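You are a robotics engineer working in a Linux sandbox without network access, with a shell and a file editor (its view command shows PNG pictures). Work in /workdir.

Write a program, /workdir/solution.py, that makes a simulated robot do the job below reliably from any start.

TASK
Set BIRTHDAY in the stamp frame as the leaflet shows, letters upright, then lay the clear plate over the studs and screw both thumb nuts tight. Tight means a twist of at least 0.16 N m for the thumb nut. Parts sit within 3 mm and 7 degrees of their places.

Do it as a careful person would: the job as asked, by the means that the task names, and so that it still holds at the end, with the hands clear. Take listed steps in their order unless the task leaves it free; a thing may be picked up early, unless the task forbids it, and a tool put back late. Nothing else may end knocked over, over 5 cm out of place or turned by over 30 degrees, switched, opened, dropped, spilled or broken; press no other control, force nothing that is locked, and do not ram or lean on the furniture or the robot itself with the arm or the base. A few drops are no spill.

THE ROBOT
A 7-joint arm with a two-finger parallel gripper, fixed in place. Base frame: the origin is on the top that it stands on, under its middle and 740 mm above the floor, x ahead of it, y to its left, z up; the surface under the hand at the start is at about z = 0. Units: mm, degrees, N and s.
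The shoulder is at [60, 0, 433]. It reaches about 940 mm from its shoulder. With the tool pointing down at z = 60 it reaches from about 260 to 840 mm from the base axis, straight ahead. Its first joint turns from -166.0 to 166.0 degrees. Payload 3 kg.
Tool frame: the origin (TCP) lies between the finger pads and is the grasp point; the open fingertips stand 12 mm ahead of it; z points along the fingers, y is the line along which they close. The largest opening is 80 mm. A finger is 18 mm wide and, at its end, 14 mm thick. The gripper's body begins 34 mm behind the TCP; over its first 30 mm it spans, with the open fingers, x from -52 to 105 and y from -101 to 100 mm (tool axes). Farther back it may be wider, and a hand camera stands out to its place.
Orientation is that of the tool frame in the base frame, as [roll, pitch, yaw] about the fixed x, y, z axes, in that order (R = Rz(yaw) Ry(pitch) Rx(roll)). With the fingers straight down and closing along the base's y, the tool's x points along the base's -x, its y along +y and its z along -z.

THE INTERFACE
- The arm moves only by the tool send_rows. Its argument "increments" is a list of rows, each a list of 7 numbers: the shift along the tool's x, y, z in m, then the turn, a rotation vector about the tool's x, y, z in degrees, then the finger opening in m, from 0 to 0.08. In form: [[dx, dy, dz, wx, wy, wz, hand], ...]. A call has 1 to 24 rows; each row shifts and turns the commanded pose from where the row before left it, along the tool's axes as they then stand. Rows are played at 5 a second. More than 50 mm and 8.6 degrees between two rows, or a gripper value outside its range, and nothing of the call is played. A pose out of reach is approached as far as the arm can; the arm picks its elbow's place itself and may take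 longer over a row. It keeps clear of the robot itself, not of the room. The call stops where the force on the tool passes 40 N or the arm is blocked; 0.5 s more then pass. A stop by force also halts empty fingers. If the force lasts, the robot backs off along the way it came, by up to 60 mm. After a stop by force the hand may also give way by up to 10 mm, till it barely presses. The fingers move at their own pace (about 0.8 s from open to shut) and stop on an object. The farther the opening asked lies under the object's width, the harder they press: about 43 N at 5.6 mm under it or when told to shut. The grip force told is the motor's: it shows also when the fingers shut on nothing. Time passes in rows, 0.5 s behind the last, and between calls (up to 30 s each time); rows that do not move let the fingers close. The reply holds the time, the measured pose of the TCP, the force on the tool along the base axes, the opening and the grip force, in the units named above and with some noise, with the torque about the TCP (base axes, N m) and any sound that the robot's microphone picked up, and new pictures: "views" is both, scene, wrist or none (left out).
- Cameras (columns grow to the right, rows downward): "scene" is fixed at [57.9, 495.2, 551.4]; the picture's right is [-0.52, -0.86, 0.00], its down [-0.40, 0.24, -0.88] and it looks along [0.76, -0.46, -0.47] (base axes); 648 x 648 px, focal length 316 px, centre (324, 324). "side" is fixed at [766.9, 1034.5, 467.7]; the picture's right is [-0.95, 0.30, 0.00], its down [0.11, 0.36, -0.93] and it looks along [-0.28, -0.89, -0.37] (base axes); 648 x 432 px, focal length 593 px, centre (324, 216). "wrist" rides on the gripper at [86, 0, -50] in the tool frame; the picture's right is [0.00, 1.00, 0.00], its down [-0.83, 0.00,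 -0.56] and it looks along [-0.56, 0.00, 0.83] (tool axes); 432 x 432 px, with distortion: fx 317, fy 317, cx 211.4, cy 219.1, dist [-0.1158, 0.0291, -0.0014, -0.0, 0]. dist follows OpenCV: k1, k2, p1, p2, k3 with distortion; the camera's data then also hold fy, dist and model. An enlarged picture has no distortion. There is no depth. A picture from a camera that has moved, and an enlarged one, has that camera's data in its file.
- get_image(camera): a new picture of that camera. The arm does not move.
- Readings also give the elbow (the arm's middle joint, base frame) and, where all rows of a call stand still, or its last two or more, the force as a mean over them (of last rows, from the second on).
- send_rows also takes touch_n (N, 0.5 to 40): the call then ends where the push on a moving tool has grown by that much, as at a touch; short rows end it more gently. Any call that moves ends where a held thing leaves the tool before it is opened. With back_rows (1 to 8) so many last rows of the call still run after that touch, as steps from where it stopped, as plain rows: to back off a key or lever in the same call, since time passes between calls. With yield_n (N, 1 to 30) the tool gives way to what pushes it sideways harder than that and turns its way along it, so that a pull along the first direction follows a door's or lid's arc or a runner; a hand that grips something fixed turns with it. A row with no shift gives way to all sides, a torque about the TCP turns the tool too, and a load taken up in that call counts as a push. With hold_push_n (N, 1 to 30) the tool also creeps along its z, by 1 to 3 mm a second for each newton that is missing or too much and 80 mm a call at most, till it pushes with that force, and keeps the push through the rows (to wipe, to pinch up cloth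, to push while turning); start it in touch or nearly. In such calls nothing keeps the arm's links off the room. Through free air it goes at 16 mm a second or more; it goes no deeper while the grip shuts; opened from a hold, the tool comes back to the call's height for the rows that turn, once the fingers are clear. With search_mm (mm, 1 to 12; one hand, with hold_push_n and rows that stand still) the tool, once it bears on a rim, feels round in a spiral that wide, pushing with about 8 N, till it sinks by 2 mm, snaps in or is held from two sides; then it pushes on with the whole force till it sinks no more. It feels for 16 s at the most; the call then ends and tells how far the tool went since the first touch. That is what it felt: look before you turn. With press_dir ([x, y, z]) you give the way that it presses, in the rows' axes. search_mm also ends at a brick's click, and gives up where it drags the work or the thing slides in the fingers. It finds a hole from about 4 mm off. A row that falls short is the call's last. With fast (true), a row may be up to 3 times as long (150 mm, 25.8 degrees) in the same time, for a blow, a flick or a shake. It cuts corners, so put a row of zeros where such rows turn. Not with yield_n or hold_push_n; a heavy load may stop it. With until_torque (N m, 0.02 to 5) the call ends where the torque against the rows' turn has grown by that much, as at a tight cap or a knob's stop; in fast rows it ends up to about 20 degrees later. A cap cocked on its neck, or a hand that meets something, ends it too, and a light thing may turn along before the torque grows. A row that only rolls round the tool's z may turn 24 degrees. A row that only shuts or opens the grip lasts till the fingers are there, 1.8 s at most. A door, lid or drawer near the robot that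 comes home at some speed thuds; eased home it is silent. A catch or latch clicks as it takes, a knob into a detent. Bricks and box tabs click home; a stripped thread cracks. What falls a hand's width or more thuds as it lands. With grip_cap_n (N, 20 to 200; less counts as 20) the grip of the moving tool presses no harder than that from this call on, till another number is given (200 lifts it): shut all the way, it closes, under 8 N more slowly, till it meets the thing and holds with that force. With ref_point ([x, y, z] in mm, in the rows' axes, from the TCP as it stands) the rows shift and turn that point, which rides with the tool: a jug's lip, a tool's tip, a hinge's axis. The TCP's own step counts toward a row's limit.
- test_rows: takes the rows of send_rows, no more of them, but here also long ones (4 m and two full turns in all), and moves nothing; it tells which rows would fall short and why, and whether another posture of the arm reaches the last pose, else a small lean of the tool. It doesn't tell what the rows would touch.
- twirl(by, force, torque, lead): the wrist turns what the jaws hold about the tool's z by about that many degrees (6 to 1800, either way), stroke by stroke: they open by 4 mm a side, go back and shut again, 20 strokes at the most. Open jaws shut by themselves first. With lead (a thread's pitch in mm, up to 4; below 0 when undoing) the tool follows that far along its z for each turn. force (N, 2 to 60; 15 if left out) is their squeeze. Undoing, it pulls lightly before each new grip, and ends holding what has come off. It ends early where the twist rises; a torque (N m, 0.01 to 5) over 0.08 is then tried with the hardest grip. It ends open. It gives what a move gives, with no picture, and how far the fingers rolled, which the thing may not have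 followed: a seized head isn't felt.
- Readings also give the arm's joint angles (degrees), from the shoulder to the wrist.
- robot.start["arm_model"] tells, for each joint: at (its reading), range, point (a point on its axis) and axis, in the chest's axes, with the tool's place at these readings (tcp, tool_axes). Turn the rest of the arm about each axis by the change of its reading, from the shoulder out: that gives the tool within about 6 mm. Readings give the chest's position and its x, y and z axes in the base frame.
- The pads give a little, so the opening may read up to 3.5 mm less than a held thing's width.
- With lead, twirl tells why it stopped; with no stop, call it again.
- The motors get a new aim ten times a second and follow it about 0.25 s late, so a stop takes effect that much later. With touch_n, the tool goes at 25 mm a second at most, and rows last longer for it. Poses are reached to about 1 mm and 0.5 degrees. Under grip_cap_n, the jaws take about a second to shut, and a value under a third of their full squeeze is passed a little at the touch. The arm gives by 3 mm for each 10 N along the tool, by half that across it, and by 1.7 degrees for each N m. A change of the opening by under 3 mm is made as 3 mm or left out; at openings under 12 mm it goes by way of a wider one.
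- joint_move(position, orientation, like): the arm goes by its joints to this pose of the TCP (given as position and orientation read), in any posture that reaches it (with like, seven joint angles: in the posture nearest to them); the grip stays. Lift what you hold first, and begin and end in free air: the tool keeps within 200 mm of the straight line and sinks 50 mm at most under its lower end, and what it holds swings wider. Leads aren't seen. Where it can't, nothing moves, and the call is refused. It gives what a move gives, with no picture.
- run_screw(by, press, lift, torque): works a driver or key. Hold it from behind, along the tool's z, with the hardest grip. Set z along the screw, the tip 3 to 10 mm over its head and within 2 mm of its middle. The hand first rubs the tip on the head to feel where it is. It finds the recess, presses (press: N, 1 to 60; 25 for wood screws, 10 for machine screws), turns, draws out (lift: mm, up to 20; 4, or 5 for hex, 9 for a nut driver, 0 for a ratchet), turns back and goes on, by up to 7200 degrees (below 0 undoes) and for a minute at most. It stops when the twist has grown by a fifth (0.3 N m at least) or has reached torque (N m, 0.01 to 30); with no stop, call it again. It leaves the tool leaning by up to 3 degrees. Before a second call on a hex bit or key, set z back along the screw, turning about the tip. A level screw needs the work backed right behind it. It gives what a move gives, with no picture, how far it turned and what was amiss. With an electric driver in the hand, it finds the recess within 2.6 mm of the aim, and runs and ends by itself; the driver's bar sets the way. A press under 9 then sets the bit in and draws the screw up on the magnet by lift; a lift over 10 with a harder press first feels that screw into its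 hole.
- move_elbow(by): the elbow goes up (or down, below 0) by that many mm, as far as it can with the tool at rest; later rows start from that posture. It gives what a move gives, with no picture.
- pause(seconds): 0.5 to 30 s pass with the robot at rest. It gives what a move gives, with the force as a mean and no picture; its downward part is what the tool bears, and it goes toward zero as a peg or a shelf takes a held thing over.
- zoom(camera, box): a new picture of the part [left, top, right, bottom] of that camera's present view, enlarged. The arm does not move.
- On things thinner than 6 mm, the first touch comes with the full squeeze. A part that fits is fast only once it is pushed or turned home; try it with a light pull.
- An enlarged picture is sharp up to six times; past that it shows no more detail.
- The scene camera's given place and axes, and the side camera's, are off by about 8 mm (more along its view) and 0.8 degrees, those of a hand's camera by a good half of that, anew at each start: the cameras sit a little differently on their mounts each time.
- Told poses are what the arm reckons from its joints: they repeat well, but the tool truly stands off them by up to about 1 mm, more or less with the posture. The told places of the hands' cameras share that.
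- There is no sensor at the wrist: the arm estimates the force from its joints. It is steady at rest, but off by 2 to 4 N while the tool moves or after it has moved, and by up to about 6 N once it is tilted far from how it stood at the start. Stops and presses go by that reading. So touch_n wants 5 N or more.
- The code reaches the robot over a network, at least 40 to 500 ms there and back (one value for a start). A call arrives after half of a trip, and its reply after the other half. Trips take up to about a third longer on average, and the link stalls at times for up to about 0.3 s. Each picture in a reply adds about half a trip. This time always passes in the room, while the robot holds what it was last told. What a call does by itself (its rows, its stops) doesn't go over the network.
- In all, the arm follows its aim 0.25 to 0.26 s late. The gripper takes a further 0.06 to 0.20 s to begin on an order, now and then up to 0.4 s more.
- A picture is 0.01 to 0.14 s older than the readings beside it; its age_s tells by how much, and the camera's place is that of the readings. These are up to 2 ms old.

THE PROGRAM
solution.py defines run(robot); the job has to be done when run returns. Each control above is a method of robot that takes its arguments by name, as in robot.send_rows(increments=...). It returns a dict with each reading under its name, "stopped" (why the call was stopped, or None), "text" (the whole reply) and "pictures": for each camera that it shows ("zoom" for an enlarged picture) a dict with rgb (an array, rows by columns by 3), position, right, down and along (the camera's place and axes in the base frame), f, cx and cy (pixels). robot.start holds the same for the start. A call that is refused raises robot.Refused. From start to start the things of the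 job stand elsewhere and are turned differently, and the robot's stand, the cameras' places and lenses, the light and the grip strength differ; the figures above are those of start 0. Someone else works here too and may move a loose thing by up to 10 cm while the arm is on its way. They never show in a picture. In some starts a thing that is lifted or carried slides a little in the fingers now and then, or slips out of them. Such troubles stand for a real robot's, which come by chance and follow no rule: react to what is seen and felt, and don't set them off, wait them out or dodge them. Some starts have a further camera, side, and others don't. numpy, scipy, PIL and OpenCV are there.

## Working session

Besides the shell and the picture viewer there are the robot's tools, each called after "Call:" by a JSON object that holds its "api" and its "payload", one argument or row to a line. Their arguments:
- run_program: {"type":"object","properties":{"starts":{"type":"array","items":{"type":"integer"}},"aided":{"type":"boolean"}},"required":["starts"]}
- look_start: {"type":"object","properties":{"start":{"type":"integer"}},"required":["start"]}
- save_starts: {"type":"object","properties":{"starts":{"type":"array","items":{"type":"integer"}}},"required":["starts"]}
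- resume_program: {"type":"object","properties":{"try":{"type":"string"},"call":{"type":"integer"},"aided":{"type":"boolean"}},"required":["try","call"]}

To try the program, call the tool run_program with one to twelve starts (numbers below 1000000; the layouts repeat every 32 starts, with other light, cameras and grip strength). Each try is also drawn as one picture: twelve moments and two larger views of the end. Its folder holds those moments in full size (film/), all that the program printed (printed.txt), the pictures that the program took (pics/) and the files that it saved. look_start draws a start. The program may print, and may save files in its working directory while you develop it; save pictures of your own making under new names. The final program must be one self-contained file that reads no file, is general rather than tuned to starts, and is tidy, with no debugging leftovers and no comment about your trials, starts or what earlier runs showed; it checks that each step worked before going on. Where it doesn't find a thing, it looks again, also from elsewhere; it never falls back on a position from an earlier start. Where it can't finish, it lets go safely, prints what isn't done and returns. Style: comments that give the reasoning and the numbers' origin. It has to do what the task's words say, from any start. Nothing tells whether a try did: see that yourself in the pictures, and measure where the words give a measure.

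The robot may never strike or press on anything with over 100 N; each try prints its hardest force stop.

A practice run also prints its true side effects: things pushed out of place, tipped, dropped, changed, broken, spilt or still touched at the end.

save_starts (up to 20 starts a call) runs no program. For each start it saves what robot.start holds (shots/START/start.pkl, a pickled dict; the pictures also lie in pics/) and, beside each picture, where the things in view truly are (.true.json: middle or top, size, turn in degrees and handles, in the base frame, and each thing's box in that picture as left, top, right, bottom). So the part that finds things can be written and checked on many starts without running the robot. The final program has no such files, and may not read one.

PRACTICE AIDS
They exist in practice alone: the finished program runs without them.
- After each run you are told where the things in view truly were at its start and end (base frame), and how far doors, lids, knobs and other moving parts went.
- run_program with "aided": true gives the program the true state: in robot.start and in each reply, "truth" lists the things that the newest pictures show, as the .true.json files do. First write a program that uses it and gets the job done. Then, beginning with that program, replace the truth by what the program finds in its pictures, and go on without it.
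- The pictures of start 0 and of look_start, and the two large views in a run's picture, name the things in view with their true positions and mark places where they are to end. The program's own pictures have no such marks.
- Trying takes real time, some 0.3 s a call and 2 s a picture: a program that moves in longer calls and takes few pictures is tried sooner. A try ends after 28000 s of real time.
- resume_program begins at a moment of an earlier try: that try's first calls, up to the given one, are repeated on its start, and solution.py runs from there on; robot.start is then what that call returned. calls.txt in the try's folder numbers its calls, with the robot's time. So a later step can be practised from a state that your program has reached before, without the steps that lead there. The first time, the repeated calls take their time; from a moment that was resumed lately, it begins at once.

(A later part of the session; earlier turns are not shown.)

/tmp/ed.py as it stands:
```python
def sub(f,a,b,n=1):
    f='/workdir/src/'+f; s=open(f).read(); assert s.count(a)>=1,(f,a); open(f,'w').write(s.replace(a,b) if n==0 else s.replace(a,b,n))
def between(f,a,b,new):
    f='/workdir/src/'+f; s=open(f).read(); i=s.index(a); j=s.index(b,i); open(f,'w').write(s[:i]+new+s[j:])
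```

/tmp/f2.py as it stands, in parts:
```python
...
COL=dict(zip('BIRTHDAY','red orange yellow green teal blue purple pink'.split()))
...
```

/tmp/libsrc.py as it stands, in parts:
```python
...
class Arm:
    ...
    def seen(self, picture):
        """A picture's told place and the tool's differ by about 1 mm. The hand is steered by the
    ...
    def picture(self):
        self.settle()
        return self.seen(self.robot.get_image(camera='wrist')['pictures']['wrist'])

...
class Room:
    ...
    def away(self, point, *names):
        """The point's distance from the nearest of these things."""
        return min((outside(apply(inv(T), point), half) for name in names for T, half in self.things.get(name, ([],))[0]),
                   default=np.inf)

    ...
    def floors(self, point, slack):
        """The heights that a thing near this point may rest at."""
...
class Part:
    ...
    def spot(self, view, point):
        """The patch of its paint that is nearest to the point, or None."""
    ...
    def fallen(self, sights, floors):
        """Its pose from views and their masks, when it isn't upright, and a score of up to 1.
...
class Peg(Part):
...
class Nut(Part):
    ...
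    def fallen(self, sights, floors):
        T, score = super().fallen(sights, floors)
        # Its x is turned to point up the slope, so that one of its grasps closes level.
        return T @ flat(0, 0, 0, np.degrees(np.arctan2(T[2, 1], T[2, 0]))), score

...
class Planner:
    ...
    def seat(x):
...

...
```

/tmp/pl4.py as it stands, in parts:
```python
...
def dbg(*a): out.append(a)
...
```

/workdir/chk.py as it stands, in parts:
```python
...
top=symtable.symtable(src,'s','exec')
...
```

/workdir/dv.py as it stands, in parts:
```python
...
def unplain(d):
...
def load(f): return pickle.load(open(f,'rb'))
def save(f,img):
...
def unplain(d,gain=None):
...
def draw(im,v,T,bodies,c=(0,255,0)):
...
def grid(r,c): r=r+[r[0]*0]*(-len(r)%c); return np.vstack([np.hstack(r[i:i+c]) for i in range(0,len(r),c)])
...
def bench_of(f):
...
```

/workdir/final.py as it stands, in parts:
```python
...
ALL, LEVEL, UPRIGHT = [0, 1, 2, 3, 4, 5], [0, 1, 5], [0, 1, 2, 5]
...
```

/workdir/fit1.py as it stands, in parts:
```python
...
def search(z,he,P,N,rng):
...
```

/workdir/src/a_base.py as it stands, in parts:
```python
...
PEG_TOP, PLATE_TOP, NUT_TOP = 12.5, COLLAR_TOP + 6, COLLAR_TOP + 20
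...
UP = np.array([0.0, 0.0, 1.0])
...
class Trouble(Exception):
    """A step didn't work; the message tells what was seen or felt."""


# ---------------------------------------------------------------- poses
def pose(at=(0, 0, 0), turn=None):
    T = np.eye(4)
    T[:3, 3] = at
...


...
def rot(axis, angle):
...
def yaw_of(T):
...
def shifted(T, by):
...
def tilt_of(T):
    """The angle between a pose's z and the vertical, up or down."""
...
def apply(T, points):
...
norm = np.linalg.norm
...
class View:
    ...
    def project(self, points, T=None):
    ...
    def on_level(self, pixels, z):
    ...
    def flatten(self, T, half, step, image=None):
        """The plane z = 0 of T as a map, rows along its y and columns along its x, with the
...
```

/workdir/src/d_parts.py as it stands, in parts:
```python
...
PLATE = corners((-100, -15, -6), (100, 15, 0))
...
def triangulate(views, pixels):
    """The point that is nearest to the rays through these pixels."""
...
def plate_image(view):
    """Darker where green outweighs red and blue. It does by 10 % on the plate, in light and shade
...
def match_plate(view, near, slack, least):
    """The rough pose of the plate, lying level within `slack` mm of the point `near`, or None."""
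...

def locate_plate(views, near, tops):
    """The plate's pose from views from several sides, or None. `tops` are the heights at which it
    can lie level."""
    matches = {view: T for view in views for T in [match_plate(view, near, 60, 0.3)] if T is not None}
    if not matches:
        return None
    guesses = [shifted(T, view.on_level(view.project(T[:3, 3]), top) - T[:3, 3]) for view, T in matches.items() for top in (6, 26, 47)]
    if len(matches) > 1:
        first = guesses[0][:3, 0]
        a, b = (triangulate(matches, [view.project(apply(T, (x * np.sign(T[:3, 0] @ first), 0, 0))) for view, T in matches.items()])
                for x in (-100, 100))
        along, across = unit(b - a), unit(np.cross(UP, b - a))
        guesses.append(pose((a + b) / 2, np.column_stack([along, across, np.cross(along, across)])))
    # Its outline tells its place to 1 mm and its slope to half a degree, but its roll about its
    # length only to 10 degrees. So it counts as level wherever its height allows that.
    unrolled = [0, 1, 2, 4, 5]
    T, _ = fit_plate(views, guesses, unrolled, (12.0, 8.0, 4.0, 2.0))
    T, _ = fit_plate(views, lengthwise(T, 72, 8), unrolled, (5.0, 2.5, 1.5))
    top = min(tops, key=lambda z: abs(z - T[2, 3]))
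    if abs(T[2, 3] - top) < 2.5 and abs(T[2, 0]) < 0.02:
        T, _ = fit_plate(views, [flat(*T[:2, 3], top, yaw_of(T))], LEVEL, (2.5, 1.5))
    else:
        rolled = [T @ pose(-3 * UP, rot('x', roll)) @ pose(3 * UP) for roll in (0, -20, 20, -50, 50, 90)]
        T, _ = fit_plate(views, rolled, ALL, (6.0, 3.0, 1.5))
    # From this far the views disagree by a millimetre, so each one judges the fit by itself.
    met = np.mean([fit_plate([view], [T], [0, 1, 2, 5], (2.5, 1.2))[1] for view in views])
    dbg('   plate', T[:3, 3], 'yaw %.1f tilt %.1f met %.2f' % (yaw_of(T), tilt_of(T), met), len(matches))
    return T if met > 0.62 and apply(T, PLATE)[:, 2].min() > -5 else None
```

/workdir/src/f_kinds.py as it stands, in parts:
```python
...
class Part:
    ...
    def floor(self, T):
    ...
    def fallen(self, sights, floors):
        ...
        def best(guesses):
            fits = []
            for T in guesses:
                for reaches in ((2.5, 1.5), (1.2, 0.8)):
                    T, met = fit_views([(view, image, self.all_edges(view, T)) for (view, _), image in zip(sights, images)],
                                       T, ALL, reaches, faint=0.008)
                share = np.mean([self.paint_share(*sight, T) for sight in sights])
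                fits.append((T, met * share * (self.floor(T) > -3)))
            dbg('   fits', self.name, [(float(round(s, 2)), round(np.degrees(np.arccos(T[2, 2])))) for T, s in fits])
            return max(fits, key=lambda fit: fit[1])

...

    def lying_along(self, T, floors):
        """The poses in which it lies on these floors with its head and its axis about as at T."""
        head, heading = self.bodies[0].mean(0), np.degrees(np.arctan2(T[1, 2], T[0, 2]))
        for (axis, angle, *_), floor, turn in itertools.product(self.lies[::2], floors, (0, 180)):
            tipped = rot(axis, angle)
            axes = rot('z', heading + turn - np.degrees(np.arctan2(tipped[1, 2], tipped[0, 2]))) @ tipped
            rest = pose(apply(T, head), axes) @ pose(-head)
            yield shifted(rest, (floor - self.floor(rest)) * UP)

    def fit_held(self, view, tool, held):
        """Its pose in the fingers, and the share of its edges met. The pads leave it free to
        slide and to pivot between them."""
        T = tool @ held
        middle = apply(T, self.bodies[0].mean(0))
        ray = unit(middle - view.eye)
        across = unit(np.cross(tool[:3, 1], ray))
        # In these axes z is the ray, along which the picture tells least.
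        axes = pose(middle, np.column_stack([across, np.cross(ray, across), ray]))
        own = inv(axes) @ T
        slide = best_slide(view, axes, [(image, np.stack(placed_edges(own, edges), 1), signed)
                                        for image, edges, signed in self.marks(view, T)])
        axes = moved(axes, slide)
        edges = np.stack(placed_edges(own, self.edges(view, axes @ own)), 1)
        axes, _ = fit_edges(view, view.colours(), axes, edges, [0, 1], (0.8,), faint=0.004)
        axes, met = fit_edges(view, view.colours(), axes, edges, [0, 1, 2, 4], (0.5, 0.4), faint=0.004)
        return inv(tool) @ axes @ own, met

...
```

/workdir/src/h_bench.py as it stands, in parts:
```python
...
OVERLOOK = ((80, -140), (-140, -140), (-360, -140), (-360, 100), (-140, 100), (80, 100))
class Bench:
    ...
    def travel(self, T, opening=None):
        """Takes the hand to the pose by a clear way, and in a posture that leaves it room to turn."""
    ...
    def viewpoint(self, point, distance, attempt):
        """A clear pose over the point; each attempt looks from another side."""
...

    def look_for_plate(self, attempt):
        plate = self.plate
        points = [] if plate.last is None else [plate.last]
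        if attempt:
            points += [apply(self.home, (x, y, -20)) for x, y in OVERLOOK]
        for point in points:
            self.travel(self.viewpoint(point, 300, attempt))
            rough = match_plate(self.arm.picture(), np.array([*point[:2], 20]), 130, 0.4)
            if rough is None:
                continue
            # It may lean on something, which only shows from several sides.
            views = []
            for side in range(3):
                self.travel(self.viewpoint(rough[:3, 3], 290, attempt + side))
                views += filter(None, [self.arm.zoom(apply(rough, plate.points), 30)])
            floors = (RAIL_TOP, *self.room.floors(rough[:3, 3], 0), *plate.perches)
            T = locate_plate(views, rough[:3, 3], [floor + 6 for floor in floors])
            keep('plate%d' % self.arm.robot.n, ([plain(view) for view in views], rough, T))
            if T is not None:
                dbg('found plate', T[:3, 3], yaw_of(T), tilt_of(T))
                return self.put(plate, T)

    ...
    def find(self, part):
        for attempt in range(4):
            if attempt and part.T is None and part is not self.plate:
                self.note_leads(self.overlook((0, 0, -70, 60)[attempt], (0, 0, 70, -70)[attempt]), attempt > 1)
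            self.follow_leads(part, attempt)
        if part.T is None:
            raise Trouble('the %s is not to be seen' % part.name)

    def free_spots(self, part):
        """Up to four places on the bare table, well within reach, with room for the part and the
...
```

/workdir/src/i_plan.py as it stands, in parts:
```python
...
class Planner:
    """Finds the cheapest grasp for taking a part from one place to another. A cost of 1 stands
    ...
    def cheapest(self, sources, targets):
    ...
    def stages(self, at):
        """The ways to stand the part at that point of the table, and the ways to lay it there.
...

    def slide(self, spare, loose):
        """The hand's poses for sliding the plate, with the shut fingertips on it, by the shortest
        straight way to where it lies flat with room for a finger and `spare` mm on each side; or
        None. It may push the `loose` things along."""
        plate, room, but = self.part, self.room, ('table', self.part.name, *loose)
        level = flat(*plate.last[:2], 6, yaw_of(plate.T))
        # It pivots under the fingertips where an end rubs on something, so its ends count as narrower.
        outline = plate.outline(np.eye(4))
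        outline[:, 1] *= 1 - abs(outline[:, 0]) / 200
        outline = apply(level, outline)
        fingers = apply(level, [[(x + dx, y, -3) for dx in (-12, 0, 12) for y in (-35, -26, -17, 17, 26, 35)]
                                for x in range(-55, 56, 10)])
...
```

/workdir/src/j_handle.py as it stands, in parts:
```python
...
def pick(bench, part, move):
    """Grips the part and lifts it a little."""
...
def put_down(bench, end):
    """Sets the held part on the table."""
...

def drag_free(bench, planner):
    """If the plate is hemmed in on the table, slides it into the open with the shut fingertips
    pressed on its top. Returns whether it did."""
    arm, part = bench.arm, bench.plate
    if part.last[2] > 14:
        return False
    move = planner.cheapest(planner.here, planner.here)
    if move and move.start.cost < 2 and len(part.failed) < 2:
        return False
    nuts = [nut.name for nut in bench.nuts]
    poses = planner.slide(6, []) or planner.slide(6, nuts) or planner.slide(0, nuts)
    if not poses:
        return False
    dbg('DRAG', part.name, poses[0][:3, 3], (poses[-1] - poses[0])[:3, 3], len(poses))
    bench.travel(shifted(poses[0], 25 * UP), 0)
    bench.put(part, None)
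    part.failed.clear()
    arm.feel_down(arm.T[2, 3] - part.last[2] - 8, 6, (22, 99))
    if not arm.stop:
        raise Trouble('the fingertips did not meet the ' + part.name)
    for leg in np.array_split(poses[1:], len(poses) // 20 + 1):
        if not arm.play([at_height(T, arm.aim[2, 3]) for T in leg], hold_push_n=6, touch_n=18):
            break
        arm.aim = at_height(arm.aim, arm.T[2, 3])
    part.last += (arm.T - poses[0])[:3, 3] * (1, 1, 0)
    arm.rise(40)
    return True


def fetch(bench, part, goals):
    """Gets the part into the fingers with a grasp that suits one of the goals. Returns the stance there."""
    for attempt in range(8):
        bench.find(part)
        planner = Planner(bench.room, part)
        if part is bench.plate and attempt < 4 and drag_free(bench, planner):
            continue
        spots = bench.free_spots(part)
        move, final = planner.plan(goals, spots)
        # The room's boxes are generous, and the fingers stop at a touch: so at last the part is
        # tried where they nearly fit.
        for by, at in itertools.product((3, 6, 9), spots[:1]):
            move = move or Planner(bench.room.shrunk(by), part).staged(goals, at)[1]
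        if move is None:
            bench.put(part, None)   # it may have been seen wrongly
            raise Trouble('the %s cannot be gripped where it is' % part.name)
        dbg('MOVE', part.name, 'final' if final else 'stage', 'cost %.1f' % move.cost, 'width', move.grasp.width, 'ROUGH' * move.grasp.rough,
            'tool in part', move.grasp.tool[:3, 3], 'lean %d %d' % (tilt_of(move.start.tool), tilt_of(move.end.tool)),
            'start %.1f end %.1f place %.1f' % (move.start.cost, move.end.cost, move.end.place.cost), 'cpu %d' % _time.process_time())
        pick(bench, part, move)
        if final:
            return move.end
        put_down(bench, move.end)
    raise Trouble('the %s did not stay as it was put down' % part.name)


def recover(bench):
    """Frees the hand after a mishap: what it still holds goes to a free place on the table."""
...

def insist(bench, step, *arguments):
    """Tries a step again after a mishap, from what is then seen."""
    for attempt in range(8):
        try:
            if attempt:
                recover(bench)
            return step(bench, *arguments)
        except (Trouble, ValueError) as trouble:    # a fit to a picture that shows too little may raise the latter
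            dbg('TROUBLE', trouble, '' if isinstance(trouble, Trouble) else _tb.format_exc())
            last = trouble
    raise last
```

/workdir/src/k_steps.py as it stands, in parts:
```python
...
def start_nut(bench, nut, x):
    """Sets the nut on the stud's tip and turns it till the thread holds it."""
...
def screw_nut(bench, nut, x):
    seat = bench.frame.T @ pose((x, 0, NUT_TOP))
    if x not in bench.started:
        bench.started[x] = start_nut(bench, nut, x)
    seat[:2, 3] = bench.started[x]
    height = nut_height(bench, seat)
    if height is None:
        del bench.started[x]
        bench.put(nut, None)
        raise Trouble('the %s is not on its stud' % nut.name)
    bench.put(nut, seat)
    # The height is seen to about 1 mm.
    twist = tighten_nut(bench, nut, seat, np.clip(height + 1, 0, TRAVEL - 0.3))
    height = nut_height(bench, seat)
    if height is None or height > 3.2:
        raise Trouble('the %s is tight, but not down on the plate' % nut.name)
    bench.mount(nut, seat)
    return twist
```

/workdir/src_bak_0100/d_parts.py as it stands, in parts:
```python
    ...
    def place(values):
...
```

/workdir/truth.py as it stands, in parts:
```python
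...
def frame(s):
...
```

```bash
cd /workdir && export PYTHONPATH=/workdir:/tmp:$PYTHONPATH && cat > /tmp/e40.py <<'EOF'
from ed import *
# 1. plate: green inside, and the seat on the studs as a sighting
sub('d_parts.py','''def locate_plate(views, near, tops):
    """The plate's pose from views from several sides, or None. `tops` are the heights at which it
    can lie level."""
    matches = {view: T for view in views for T in [match_plate(view, near, 60, 0.3)] if T is not None}
    if not matches:
        return None
    guesses = [shifted(T, view.on_level(view.project(T[:3, 3]), top) - T[:3, 3]) for view, T in matches.items() for top in (6, 26, 47)]
    if len(matches) > 1:
        first = guesses[0][:3, 0]
        a, b = (triangulate(matches, [view.project(apply(T, (x * np.sign(T[:3, 0] @ first), 0, 0))) for view, T in matches.items()])
                for x in (-100, 100))
''','''def green_share(view, T):
    """How much of a plate at T shows its green. Half does at least, but none of the frame or the
    board, whose edges may fit its outline as well."""
    image, shown = view.flatten(T @ pose(-3 * UP), (96, 12), 2, plate_image(view))
    return (image[shown] < 102).sum() / max(shown.sum(), 1)


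def locate_plate(views, rough, tops):
    """The plate's pose from views from several sides, or None. `tops` are the heights at which it
    can lie level."""
    if not views:
        return None
    matches = {view: T for view in views for T in [match_plate(view, rough[:3, 3], 60, 0.3)] if T is not None}
    guesses = [rough] + [shifted(T, view.on_level(view.project(T[:3, 3]), top) - T[:3, 3])
                         for view, T in matches.items() for top in (6, 26, 47)]
    if len(matches) > 1:
        first = guesses[1][:3, 0]
        a, b = (triangulate(matches, [view.project(apply(T, (x * np.sign(T[:3, 0] @ first), 0, 0)))
                                      for view, T in matches.items()]) for x in (-100, 100))
''')
sub('d_parts.py','''    dbg('   plate', T[:3, 3], 'yaw %.1f tilt %.1f met %.2f' % (yaw_of(T), tilt_of(T), met), len(matches))
    return T if met > 0.62 and apply(T, PLATE)[:, 2].min() > -5 else None''',
'''    green = np.mean([green_share(view, T) for view in views])
    dbg('   plate', T[:3, 3], 'yaw %.1f tilt %.1f green %.2f met %.2f' % (yaw_of(T), tilt_of(T), green, met), len(matches))
    return T if met > 0.62 and green > 0.3 and apply(T, PLATE)[:, 2].min() > -5 else None''')
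between('h_bench.py','    def look_for_plate(self, attempt):','            # It may lean on something','''    def plate_sightings(self, attempt):
        """Rough poses of the plate: round where it was last, and in later attempts anywhere."""
        points = [] if self.plate.last is None else [self.plate.last]
        if attempt:
            points += [apply(self.home, (x, y, -20)) for x, y in OVERLOOK]
        for point in points:
            self.travel(self.viewpoint(point, 300, attempt))
            rough = match_plate(self.arm.picture(), np.array([*point[:2], 20]), 130, 0.4)
            if rough is not None:
                yield rough
            # Over the letters' colours its green is patchy, so the studs are tried in any case.
            if point is points[0] and self.filled and self.frame.T is not None:
                yield self.frame.T @ pose(PLATE_TOP * UP)

    def look_for_plate(self, attempt):
        plate = self.plate
        for rough in self.plate_sightings(attempt):
''')
sub('h_bench.py','locate_plate(views, rough[:3, 3], [floor','locate_plate(views, rough, [floor')
# 2. nuts are set aside, not pushed
sub('j_handle.py','''def drag_free(bench, planner):''','''def set_aside(bench, part):
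    """Stands the part in a free place. Returns whether there was a way to."""
    planner = Planner(bench.room, part)
    for at in bench.free_spots(part):
        move = planner.cheapest(planner.here, sum(planner.stages(at)[0], []))
        if move:
            pick(bench, part, move)
            put_down(bench, move.end)
            return True
    return False


def drag_free(bench, planner):''')
sub('j_handle.py','''    pressed on its top. Returns whether it did."""''','''    pressed on its top, or first clears a nut out of that way. Returns whether it did either."""''')
sub('j_handle.py','''    nuts = [nut.name for nut in bench.nuts]
    poses = planner.slide(6, []) or planner.slide(6, nuts) or planner.slide(0, nuts)
    if not poses:
        return False
''','''    poses = planner.slide(6) or planner.slide(0)
    if not poses:
        nuts = sorted((nut for nut in bench.nuts if nut.T is not None), key=lambda nut: bench.room.away(nut.last, part.name))
        return bool(nuts and planner.slide(0, [nut.name for nut in nuts])) and set_aside(bench, nuts[0])
''')
sub('i_plan.py','def slide(self, spare, loose):','def slide(self, spare, loose=()):')
sub('i_plan.py','''None. It may push the `loose` things along."""''','''None. The `loose` things count as gone."""''')
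sub('j_handle.py','attempt < 4 and drag_free','attempt < 5 and drag_free')
# 3. a nut that fell onto its stud
sub('k_steps.py','''    if x not in bench.started:
        bench.started[x] = start_nut(bench, nut, x)
''','''    if x not in bench.started:
        bench.find(nut)
        # A nut that has fallen onto the stud's tip may be in the thread, and would lift the frame.
        on_stud = not nut.upset and norm((nut.last - seat[:3, 3])[:2]) < 4
        bench.started[x] = seat[:2, 3].copy() if on_stud else start_nut(bench, nut, x)
''')
sub('a_base.py','''    """A step didn't work; the message tells what was seen or felt."""
''','''    """A step didn't work; the message tells what was seen or felt."""


class Lost(Trouble):
    """A search of the whole work area didn't find a part."""
''')
sub('h_bench.py',"raise Trouble('the %s is not to be seen' % part.name)","raise Lost('the %s is not to be seen' % part.name)")
between('j_handle.py','def insist(bench','    raise last','''def insist(bench, step, *arguments):
    """Tries a step again after a mishap, from what is then seen. Two searches in vain end it."""
    troubles = []
    while len(troubles) < 8 and sum(isinstance(trouble, Lost) for trouble in troubles) < 2:
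        try:
            if troubles:
                recover(bench)
            return step(bench, *arguments)
        except (Trouble, ValueError) as trouble:    # a fit to a picture that shows too little may raise the latter
            dbg('TROUBLE', trouble, '' if isinstance(trouble, Trouble) else _tb.format_exc())
            troubles.append(trouble)
''')
sub('j_handle.py','    raise last','    raise troubles[-1]')
# 4. flipped about the middle, too
between('f_kinds.py','    def lying_along(self','    def fit_held','''    def lying_along(self, T, floors):
        """The poses in which it lies on these floors about as at T, or turned end for end."""
        head, heading = self.bodies[0].mean(0), np.degrees(np.arctan2(T[1, 2], T[0, 2]))
        for (axis, angle, *_), floor, (turn, pivot) in itertools.product(
                self.lies[::2], floors, ((0, head), (180, head), (180, self.middle))):
            tipped = rot(axis, angle)
            axes = rot('z', heading + turn - np.degrees(np.arctan2(tipped[1, 2], tipped[0, 2]))) @ tipped
            rest = pose(apply(T, pivot), axes) @ pose(-pivot)
            yield shifted(rest, (floor - self.floor(rest)) * UP)

''')
EOF
python /tmp/e40.py && python chk.py; sed -i 's/locate_plate(views,rough\[:3,3\],/locate_plate(views,rough,/' /tmp/pl4.py; time python /tmp/pl4.py
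```

```text
unused local misses tried
unused local sweep done
unused local play limits
unused local misses mount
unused local nut_edges aside
unused local genexpr x
unused local wooden rim
unused local best_slide row
unused local free_spots yaw
unused local ways axis
unused local ways yaw
unused local slide overlap
unused local slide x
unused local hand_poses axes
unused local _short keys
undefined []
unused ['PLATE_HOLE', 'SOCKET_SIZE', 'auto_restore']
unused methods []
036_start1/plate1871 z 8.0 tilt 21.0 err [1.   1.25 0.19] slope 0.1 roll -22.0 (np.float64(11.0), ('yaw 44.8 tilt 22.0 green 0.99 met 0.90', 3))
036_start1/plate1895 z 7.0 tilt 18.0 err [0.21 0.77 1.18] slope 0.1 roll -19.5 (np.float64(11.0), ('yaw 45.1 tilt 19.5 green 0.99 met 0.92', 3))
036_start16/plate1100 z 29.0 tilt 5.0 err [0.25 0.39 0.67] slope -4.5 roll -1.4 (np.float64(32.7), ('yaw 43.7 tilt 4.7 green 0.91 met 0.90', 3))
036_start16/plate1459 z 6.0 tilt 168.0 err [1.17 0.35 1.37] slope -0.2 roll 13.7 (np.float64(10.3), ('yaw 45.6 tilt 13.7 green 0.99 met 0.93', 3))
036_start21/plate281 z 6.0 tilt 8.0 err [-0.94  1.4   0.83] slope -0.7 roll 8.1 (np.float64(9.8), ('yaw 36.3 tilt 8.1 green 0.99 met 0.88', 3))
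036_start30/plate349 z 22.0 tilt 11.0 err [ 0.27 -0.58  0.72] slope -10.9 roll 1.0 (np.float64(25.7), ('yaw 89.4 tilt 10.9 green 0.96 met 0.89', 3))
036_start30/plate491 z 6.0 tilt 13.0 err [-0.33 -0.17  1.61] slope -0.4 roll 15.0 (np.float64(10.5), ('yaw 89.2 tilt 15.0 green 0.99 met 0.88', 3))
036_start4/plate690 z 15.0 tilt 90.0 err [ 5.87 -6.53 15.27] slope -0.6 roll -26.0 (np.float64(33.0), ('yaw 47.0 tilt 26.0 green 0.51 met 0.64', 3))
038_start44/plate419 z 20.0 tilt 3.0 err [0.38 0.33 1.05] slope 3.1 roll -5.5 (np.float64(24.0), ('yaw 125.5 tilt 6.3 green 0.88 met 0.84', 3))
038_start53/plate623 z 41.0 tilt 50.0 none (np.float64(31.5), ('yaw 44.9 tilt 5.4 green 0.62 met 0.57', 3))
038_start53/plate638 z 41.0 tilt 50.0 none (np.float64(31.6), ('yaw 44.8 tilt 4.7 green 0.62 met 0.59', 3))
038_start53/plate653 z 41.0 tilt 50.0 none (np.float64(35.1), ('yaw 44.8 tilt 18.6 green 0.66 met 0.56', 3))
038_start60/plate362 z 15.0 tilt 10.0 err [-1.12  0.38  1.02] slope 5.9 roll -11.0 (np.float64(18.9), ('yaw 144.8 tilt 12.6 green 0.93 met 0.93', 3))
90 good; time 2.1319493529866045 met [0.56 0.57 0.59 0.64 0.68 0.69 0.69 0.71 0.72 0.72 0.74 0.74] dz [0. 0. 0. 0. 0. 0. 0.]
real	1m51.268s
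user	3m37.985s
sys	0m0.462s
```

```bash
cd /workdir && export PYTHONPATH=/workdir:/tmp:$PYTHONPATH && cat > /tmp/pl11.py <<'EOF'
from dv import *
import re,dv,multiprocessing as mp
out=[]
dv.dbg=lambda *a: out.append(a)
def tr(d,n):
    best=None
    for l in open(d+'/truth.txt'):
        k=int(l.split()[0])
        if k>n: break
        m=re.search(r'clear clamp plate \[([^\]]*)\] (\S+) ([^;\s]+)',l)
        if m: best=(np.array(eval(m[1])),float(m[2]),float(m[3]))
    return best
def one(f):
    views,rough,T=load(f); t=tr(f.rsplit('/',1)[0],int(f.split('plate')[1][:-4])); views=[unplain(v) for v in views]
    out.clear(); L=locate_plate(views,rough,[6,24,47,54,61])
    e=lambda T:None if T is None else round(norm(apply(T,(0,0,-3))-t[0]),1)
    s=''
    if 38<t[0][2]<60:
        b=bench_of(sorted(glob.glob(f.rsplit('/',1)[0]+'/ck*.pkl'))[0][5:])
        s='seat %s'%e(locate_plate(views,b.home@pose(PLATE_TOP*UP),[6,24,47,54,61]))
    return f[5:-4],t[0][2],t[2],e(T),e(L),out[0][2] if out else '',s
if __name__=='__main__':
    fs=[f for f in sorted(glob.glob('runs/039_start*/plate*.pkl'))]
    fs=[f for i,f in enumerate(fs) if 'start53' not in f and ('start34' not in f or i%2==0)]
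    for r in mp.Pool(2).map(one,fs,1):
        if not(r[3] and r[4] and r[3]<3 and r[4]<3 and not r[6]): print(*r)
EOF
time python /tmp/pl11.py; time python /tmp/f2.py
```

```text
039_start34/plate489 44.0 0.0 None None yaw 89.5 tilt 0.0 green 0.00 met 0.43 seat None
039_start34/plate524 44.0 0.0 174.1 None yaw 89.6 tilt 0.0 green 0.00 met 0.66 seat None
039_start34/plate557 44.0 0.0 None None yaw 89.6 tilt 0.0 green 0.00 met 0.58 seat None
039_start34/plate586 44.0 0.0 None None yaw 90.1 tilt 21.8 green 0.05 met 0.40 seat None
039_start34/plate614 44.0 0.0 None None yaw 90.0 tilt 13.3 green 1.00 met 0.42 seat None
039_start34/plate642 44.0 0.0 None None yaw 88.8 tilt 1.7 green 0.00 met 0.58 seat None
039_start34/plate671 44.0 0.0 258.8 None yaw 89.5 tilt 8.9 green 0.00 met 0.63 seat None
039_start34/plate703 44.0 0.0 178.0 None yaw 90.0 tilt 0.0 green 0.00 met 0.66 seat None
039_start34/plate733 44.0 0.0 173.6 None yaw 89.6 tilt 6.7 green 0.00 met 0.72 seat 0.3
039_start37/plate295 44.0 0.0 None None yaw 45.9 tilt 2.9 green 0.00 met 0.57 seat None
039_start37/plate313 44.0 0.0 0.6 0.6 yaw 45.0 tilt 0.0 green 0.57 met 0.72 seat 0.6
039_start55/plate379 44.0 0.0 None None yaw 0.7 tilt 3.0 green 0.05 met 0.55 seat None
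039_start55/plate394 44.0 0.0 None None yaw 0.6 tilt 2.8 green 0.07 met 0.57 seat None
039_start55/plate411 44.0 0.0 278.5 None yaw 0.2 tilt 14.8 green 0.00 met 0.72 seat None
039_start55/plate428 44.0 0.0 None None yaw 0.1 tilt 3.0 green 0.00 met 0.42 seat None
039_start55/plate443 44.0 0.0 None None yaw -0.3 tilt 0.0 green 0.00 met 0.48 seat None
039_start55/plate460 44.0 0.0 305.8 None yaw -1.0 tilt 4.5 green 0.00 met 0.63 seat None
039_start55/plate483 44.0 0.0 None None yaw -0.2 tilt 42.4 green 0.03 met 0.53 seat None
039_start55/plate498 44.0 0.0 None None yaw 179.9 tilt 0.0 green 0.08 met 0.47 seat None
039_start55/plate515 44.0 0.0 262.3 None yaw -0.7 tilt 5.1 green 0.00 met 0.68 seat None
039_start55/plate532 44.0 0.0 None None yaw 0.1 tilt 42.0 green 0.00 met 0.35 seat None
039_start55/plate549 44.0 0.0 88.1 None yaw 0.1 tilt 44.8 green 0.00 met 0.62 seat None
039_start55/plate566 44.0 0.0 None None yaw 0.2 tilt 0.0 green 0.03 met 0.48 seat None
039_start55/plate581 44.0 0.0 None None yaw 0.0 tilt 13.8 green 0.00 met 0.59 seat None
039_start55/plate595 44.0 0.0 0.6 0.6 yaw -0.2 tilt 0.0 green 0.61 met 0.71 seat 0.6
039_start58/plate432 44.0 0.0 0.6 0.6 yaw 89.7 tilt 0.0 green 0.48 met 0.80 seat 0.6
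039_start63/plate338 44.0 0.0 0.9 0.9 yaw 90.3 tilt 0.0 green 0.52 met 0.82 seat 0.9
038_start32/fallen440 peg R true 80.0 z 10.0 | old 0.76 tilt 102 roll  88 off 19.3 | new 0.76 tilt 102 roll  88 off 19.3
038_start32/fallen500 peg R true 84.0 z 8.0 | old 0.65 tilt 159 roll  58 off 15.7 | new 0.65 tilt 159 roll  58 off 15.7
038_start32/fallen526 peg R true 84.0 z 8.0 | old 0.65 tilt  88 roll   0 off 2.3 | new 0.65 tilt  88 roll   0 off 2.3
038_start53/fallen227 peg H true 103.0 z 14.0 | old 0.67 tilt  91 roll  90 off 2.6 | new 0.84 tilt 100 roll  90 off 1.3
038_start57/fallen142 peg B true 84.0 z 8.0 | old 0.69 tilt  82 roll 121 off 3.2 | new 0.86 tilt  85 roll   0 off 1.0
039_start33/fallen1027 peg A true 84.0 z 8.0 | old 0.64 tilt  77 roll 123 off 3.2 | new 0.83 tilt  84 roll 179 off 0.7
039_start33/fallen267 peg A true 84.0 z 8.0 | old 0.64 tilt  78 roll  57 off 2.4 | new 0.93 tilt  82 roll 179 off 1.0
039_start33/fallen385 peg A true 84.0 z 8.0 | old 0.58 tilt  70 roll  97 off 3.4 | new 0.87 tilt  84 roll   0 off 1.1
039_start33/fallen491 peg A true 84.0 z 8.0 | old 0.61 tilt  78 roll 122 off 3.5 | new 0.87 tilt  83 roll   0 off 1.2
039_start33/fallen601 peg A true 84.0 z 8.0 | old 0.62 tilt  77 roll 122 off 3.2 | new 0.92 tilt  83 roll 179 off 0.8
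039_start33/fallen715 peg A true 84.0 z 8.0 | old 0.60 tilt  77 roll 123 off 3.8 | new 0.84 tilt  83 roll 179 off 1.3
039_start33/fallen822 peg A true 84.0 z 8.0 | old 0.61 tilt  77 roll 123 off 3.3 | new 0.92 tilt  83 roll   0 off 1.1
039_start33/fallen941 peg A true 84.0 z 8.0 | old 0.60 tilt  78 roll 122 off 3.1 | new 0.83 tilt  82 roll 179 off 0.9
039_start34/fallen174 peg D true 80.0 z 10.0 | old 0.88 tilt  82 roll  89 off 1.7 | new 0.88 tilt  82 roll  89 off 1.7
039_start39/fallen133 peg Y true 84.0 z 7.0 | old 0.70 tilt  76 roll  93 off 3.0 | new 0.87 tilt  83 roll   0 off 0.7
039_start39/fallen235 peg Y true 84.0 z 8.0 | old 0.69 tilt  77 roll 121 off 2.2 | new 0.90 tilt  84 roll   0 off 0.9
039_start39/fallen345 peg Y true 84.0 z 8.0 | old 0.67 tilt  75 roll  82 off 2.9 | new 0.89 tilt  84 roll   0 off 0.8
039_start39/fallen451 peg Y true 84.0 z 8.0 | old 0.69 tilt  80 roll  57 off 2.1 | new 0.91 tilt  84 roll 179 off 0.9
039_start39/fallen553 peg Y true 84.0 z 8.0 | old 0.65 tilt  87 roll  77 off 1.4 | new 0.91 tilt  83 roll   0 off 0.5
039_start45/fallen229 peg H true 84.0 z 8.0 | old 0.72 tilt  80 roll  92 off 1.8 | new 0.85 tilt  83 roll 177 off 1.2
039_start47/fallen1029.pkl few 3.0
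039_start47/fallen1056.pkl few 3.0
039_start47/fallen1103.pkl few 3.0
039_start47/fallen1145.pkl few 3.0
039_start47/fallen1226.pkl few 3.0
039_start47/fallen1268.pkl few 3.0
039_start47/fallen1291.pkl few 3.0
039_start47/fallen1314.pkl few 3.0
039_start47/fallen1362.pkl few 3.0
039_start47/fallen1389.pkl few 3.0
039_start47/fallen1453.pkl few 3.0
039_start47/fallen1480.pkl few 3.0
039_start47/fallen1527.pkl few 3.0
039_start47/fallen1569.pkl few 3.0
039_start47/fallen1650.pkl few 3.0
039_start47/fallen1694.pkl few 3.0
039_start47/fallen1717.pkl few 3.0
039_start47/fallen1741.pkl few 3.0
039_start47/fallen1790.pkl few 3.0
039_start47/fallen1820.pkl few 3.0
039_start47/fallen1884.pkl few 3.0
039_start47/fallen1911.pkl few 3.0
039_start47/fallen1958.pkl few 3.0
039_start47/fallen2001.pkl few 3.0
039_start47/fallen2082.pkl few 3.0
039_start47/fallen2126.pkl few 3.0
039_start47/fallen2149.pkl few 3.0
039_start47/fallen2173.pkl few 3.0
039_start47/fallen2221.pkl few 3.0
039_start47/fallen2248.pkl few 3.0
039_start47/fallen2312.pkl few 3.0
039_start47/fallen2339.pkl few 3.0
039_start47/fallen2391.pkl few 3.0
039_start47/fallen2433.pkl few 3.0
039_start47/fallen2514.pkl few 3.0
039_start47/fallen2556.pkl few 3.0
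039_start47/fallen2579.pkl few 3.0
039_start47/fallen2602.pkl few 3.0
039_start47/fallen2651.pkl few 3.0
039_start47/fallen2681.pkl few 3.0
039_start47/fallen2745.pkl few 3.0
039_start47/fallen2772.pkl few 3.0
039_start47/fallen2819.pkl few 3.0
039_start47/fallen2861.pkl few 3.0
039_start47/fallen2942.pkl few 3.0
039_start47/fallen2985.pkl few 3.0
039_start47/fallen3009.pkl few 3.0
039_start47/fallen3032.pkl few 3.0
039_start47/fallen485.pkl few 3.0
039_start47/fallen584.pkl few 3.0
039_start47/fallen611.pkl few 3.0
039_start47/fallen658.pkl few 3.0
039_start47/fallen700.pkl few 3.0
039_start47/fallen781.pkl few 3.0
039_start47/fallen824.pkl few 3.0
039_start47/fallen862.pkl few 3.0
039_start47/fallen886.pkl few 3.0
039_start47/fallen935.pkl few 3.0
039_start47/fallen965.pkl few 3.0
['0.69', '0.71', '0.71', '0.72', '0.73', '0.74', '0.74', '0.74', '0.76', '0.80', '0.80', '0.81', '0.81', '0.81', '0.81', '0.82', '0.82', '0.83', '0.83', '0.84', '0.84', '0.85', '0.86', '0.86', '0.87', '0.87', '0.87', '0.88', '0.88', '0.89', '0.89', '0.89', '0.89', '0.89', '0.91', '0.94', '0.95', '0.96', '0.96']
real	2m2.872s
user	4m0.985s
sys	0m0.244s

real	0m55.390s
user	1m47.612s
sys	0m0.291s
```

```bash
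cd /workdir && export PYTHONPATH=/workdir:/tmp:$PYTHONPATH && cat > /tmp/f3.py <<'EOF'
from dv import *
rows=[]
for n in (440,500,526):
    name,views,point,fits=load('runs/038_start32/fallen%d.pkl'%n); views=[unplain(v) for v in views]
    part=Peg('R'); sights=[(v,part.spot(v,point)) for v in views]
    T,s=part.fallen(sights,[0])
    for v,m in sights:
        im=v.rgb.copy(); c,_=cv2.findContours(m,cv2.RETR_LIST,cv2.CHAIN_APPROX_NONE); cv2.drawContours(im,c,-1,(255,0,255),1)
        draw(im,v,T,part.bodies); rows.append(im)
save('pics/f3.png',cv2.resize(grid(rows,3),None,fx=.8,fy=.8,interpolation=cv2.INTER_AREA))
EOF
python /tmp/f3.py
```

```text
   fits peg R [(0.75, 101), (0.73, 81), (0.61, 94), (0.55, 83), (0.58, 94), (0.46, 85), (0.74, 81), (0.76, 102), (0.66, 89), (0.74, 81), (0.56, 81), (0.58, 79), (0.55, 80), (0.57, 80), (0.74, 81), (0.66, 89), (0.6, 179), (0.64, 172), (0.64, 174), (0.61, 178), (0.68, 176), (0.62, 175)]
   fits peg R [(0.59, 80), (0.68, 83), (0.0, 82), (0.61, 88), (0.73, 81), (0.0, 75)]
   fits peg R [(0.64, 88), (0.58, 95), (0.63, 88), (0.63, 99), (0.63, 88), (0.61, 99), (0.0, 14), (0.65, 159), (0.64, 88), (0.59, 93), (0.63, 88), (0.58, 95), (0.64, 88), (0.58, 93), (0.47, 5), (0.61, 174), (0.62, 177), (0.48, 179), (0.51, 170), (0.5, 173), (0.56, 173), (0.59, 172)]
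   fits peg R [(0.44, 81), (0.44, 77), (0.09, 87), (0.47, 84), (0.45, 80), (0.11, 81)]
   fits peg R [(0.65, 88), (0.61, 100), (0.63, 100), (0.65, 88), (0.59, 163), (0.0, 14), (0.63, 100), (0.65, 88), (0.65, 88), (0.6, 96), (0.61, 96), (0.65, 88), (0.54, 176), (0.48, 5), (0.57, 94), (0.65, 88), (0.54, 176), (0.5, 175), (0.49, 169), (0.52, 174), (0.56, 175), (0.64, 171)]
   fits peg R [(0.65, 88), (0.59, 94), (0.0, 81), (0.0, 88), (0.48, 84), (0.0, 83)]
```

View /workdir/pics/f3.png

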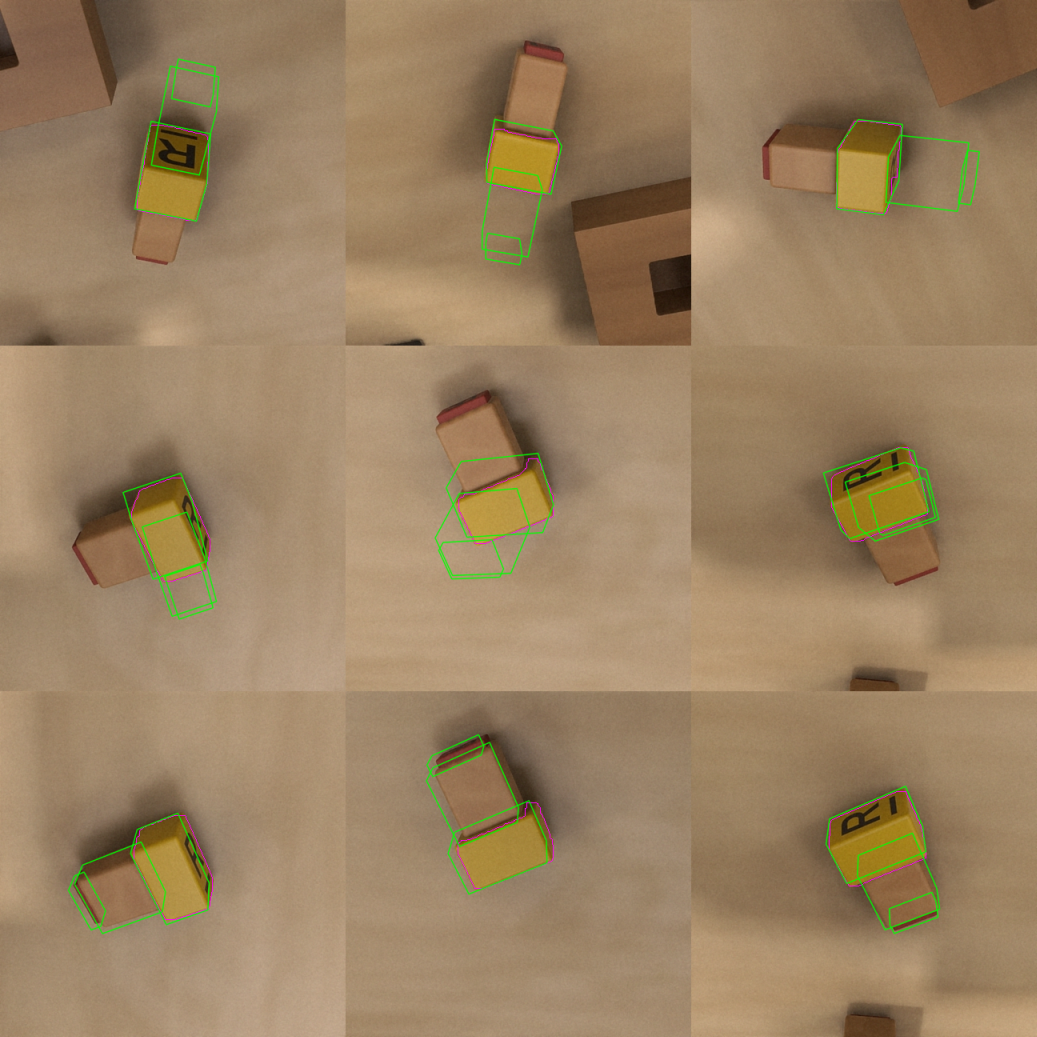

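```bash
cd /workdir && export PYTHONPATH=/workdir:/tmp:$PYTHONPATH && cat > /tmp/f4.py <<'EOF'
from dv import *
import re,sys,dv,multiprocessing as mp
from f2 import tr,COL
dv.dbg=lambda *a:None
_fv=dv.fit_views
TH=(0.008,0.014,0.022,0.035)
def one(f):
    name,views,point,fits=load(f); views=[unplain(v) for v in views]
    part=Nut('n','nut') if 'nut' in name else Peg(name[-1]); d=f.rsplit('/',1)[0]
    try: t=tr(d,int(f.split('fallen')[1][:-4]),'thumb nut' if 'nut' in name else COL[name[-1]])
    except Exception: return
    if not t: return
    t=min(t,key=lambda t:norm(t[0]-point))
    if norm((t[0]-point)[:2])>30: return
    sights=[(v,m) for v in views for m in [part.spot(v,point)] if m is not None]
    if len(sights)<2: return
    ck=glob.glob(d+'/ck*.pkl')
    try: floors=bench_of(ck[0][5:]).room.floors(point,16) if ck else [0]
    except Exception: floors=[0]
    def e(T): return max(abs(np.degrees(np.arccos(T[2,2]))-t[2])/2,norm(apply(T,(0,0,-7 if 'nut' in name else -16.5))-t[0]))
    out=[]
    for th in TH:
        dv.fit_views=lambda *a,**k:_fv(*a,**{**k,'faint':th})
        T,s=part.fallen(sights,floors); out.append((e(T),s))
    return f[5:-4],name,t[2],out
if __name__=='__main__':
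    fs=sorted(glob.glob('runs/03[4-9]_start*/fallen*.pkl'))
    fs=[f for i,f in enumerate(fs) if (not re.search('039_start(33|39)|038_start(33|57)',f) or i%4==0) and '039_start47' not in f]
    print(len(fs))
    R=[r for r in mp.Pool(2).map(one,fs,1) if r]
    pickle.dump(R,open('/tmp/f4.pkl','wb'))
    for r in R:
        if any(e>2.6 or s<0.55 for e,s in r[3]): print(*r[:3],' | '.join('%.1f %.2f'%x for x in r[3]))
    A=np.array([r[3] for r in R]); print(len(R),(A[:,:,0]<2.6).sum(0),np.sort(np.where(A[:,:,0]<2.6,A[:,:,1],9),0)[[0,1,2,5,10,30]])
EOF
time python /tmp/f4.py
```

```text
330
Still running in the background as job /tmp/bash_jobs.1000/d9d9e65446ca (pid 12491).
```

```bash
cat /tmp/bash_jobs.1000/d9d9e65446ca/stdout | cut -c1-130 | tail -70
```

```text
330
036_start28/fallen451 first nut 0.0 38.0 0.64 | 37.1 0.52 | 37.0 0.49 | 37.3 0.46
036_start4/fallen275 first nut 0.0 29.9 0.47 | 28.6 0.43 | 28.3 0.39 | 40.6 0.36
036_start4/fallen527 first nut 0.0 4.3 0.68 | 1.6 0.67 | 1.7 0.68 | 1.8 0.68
038_start32/fallen440 peg R 80.0 19.3 0.76 | 3.1 0.78 | 3.1 0.77 | 3.1 0.77
038_start32/fallen500 peg R 84.0 37.7 0.65 | 1.9 0.61 | 1.9 0.59 | 1.9 0.57
038_start53/fallen227 peg H 103.0 1.3 0.84 | 1.6 0.90 | 2.9 0.72 | 1.7 0.74
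296 [291 293 292 293] [[0.6  0.58 0.58 0.57]
 [0.63 0.61 0.59 0.58]
 [0.63 0.61 0.6  0.6 ]
 [0.68 0.65 0.63 0.62]
 [0.71 0.69 0.68 0.68]
 [0.77 0.74 0.75 0.74]]
```

```bash
cd /workdir && export PYTHONPATH=/workdir:/tmp:$PYTHONPATH && cat > /tmp/e41.py <<'EOF'
from ed import *
between('f_kinds.py','    def lying_along(self','    def fit_held','''    def lying_along(self, T, floors):
        """The poses in which it lies on these floors with its head and its axis about as at T."""
        head, heading = self.bodies[0].mean(0), np.degrees(np.arctan2(T[1, 2], T[0, 2]))
        for (axis, angle, *_), floor, turn in itertools.product(self.lies[::2], floors, (0, 180)):
            tipped = rot(axis, angle)
            axes = rot('z', heading + turn - np.degrees(np.arctan2(tipped[1, 2], tipped[0, 2]))) @ tipped
            rest = pose(apply(T, head), axes) @ pose(-head)
            yield shifted(rest, (floor - self.floor(rest)) * UP)

''')
sub('f_kinds.py','''                                       T, ALL, reaches, faint=0.008)''','''                                       T, ALL, reaches)''')
EOF
python /tmp/e41.py && python chk.py | tail -3 && python tidy.py final.py && cp final.py solution.py && python -m pyflakes final.py 2>&1 | head; awk 'length>120' final.py | wc -l
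```

```text
undefined []
unused ['PLATE_HOLE', 'SOCKET_SIZE', 'auto_restore']
unused methods []
2741 lines; longest 132
python3.13: No module named pyflakes
27
```

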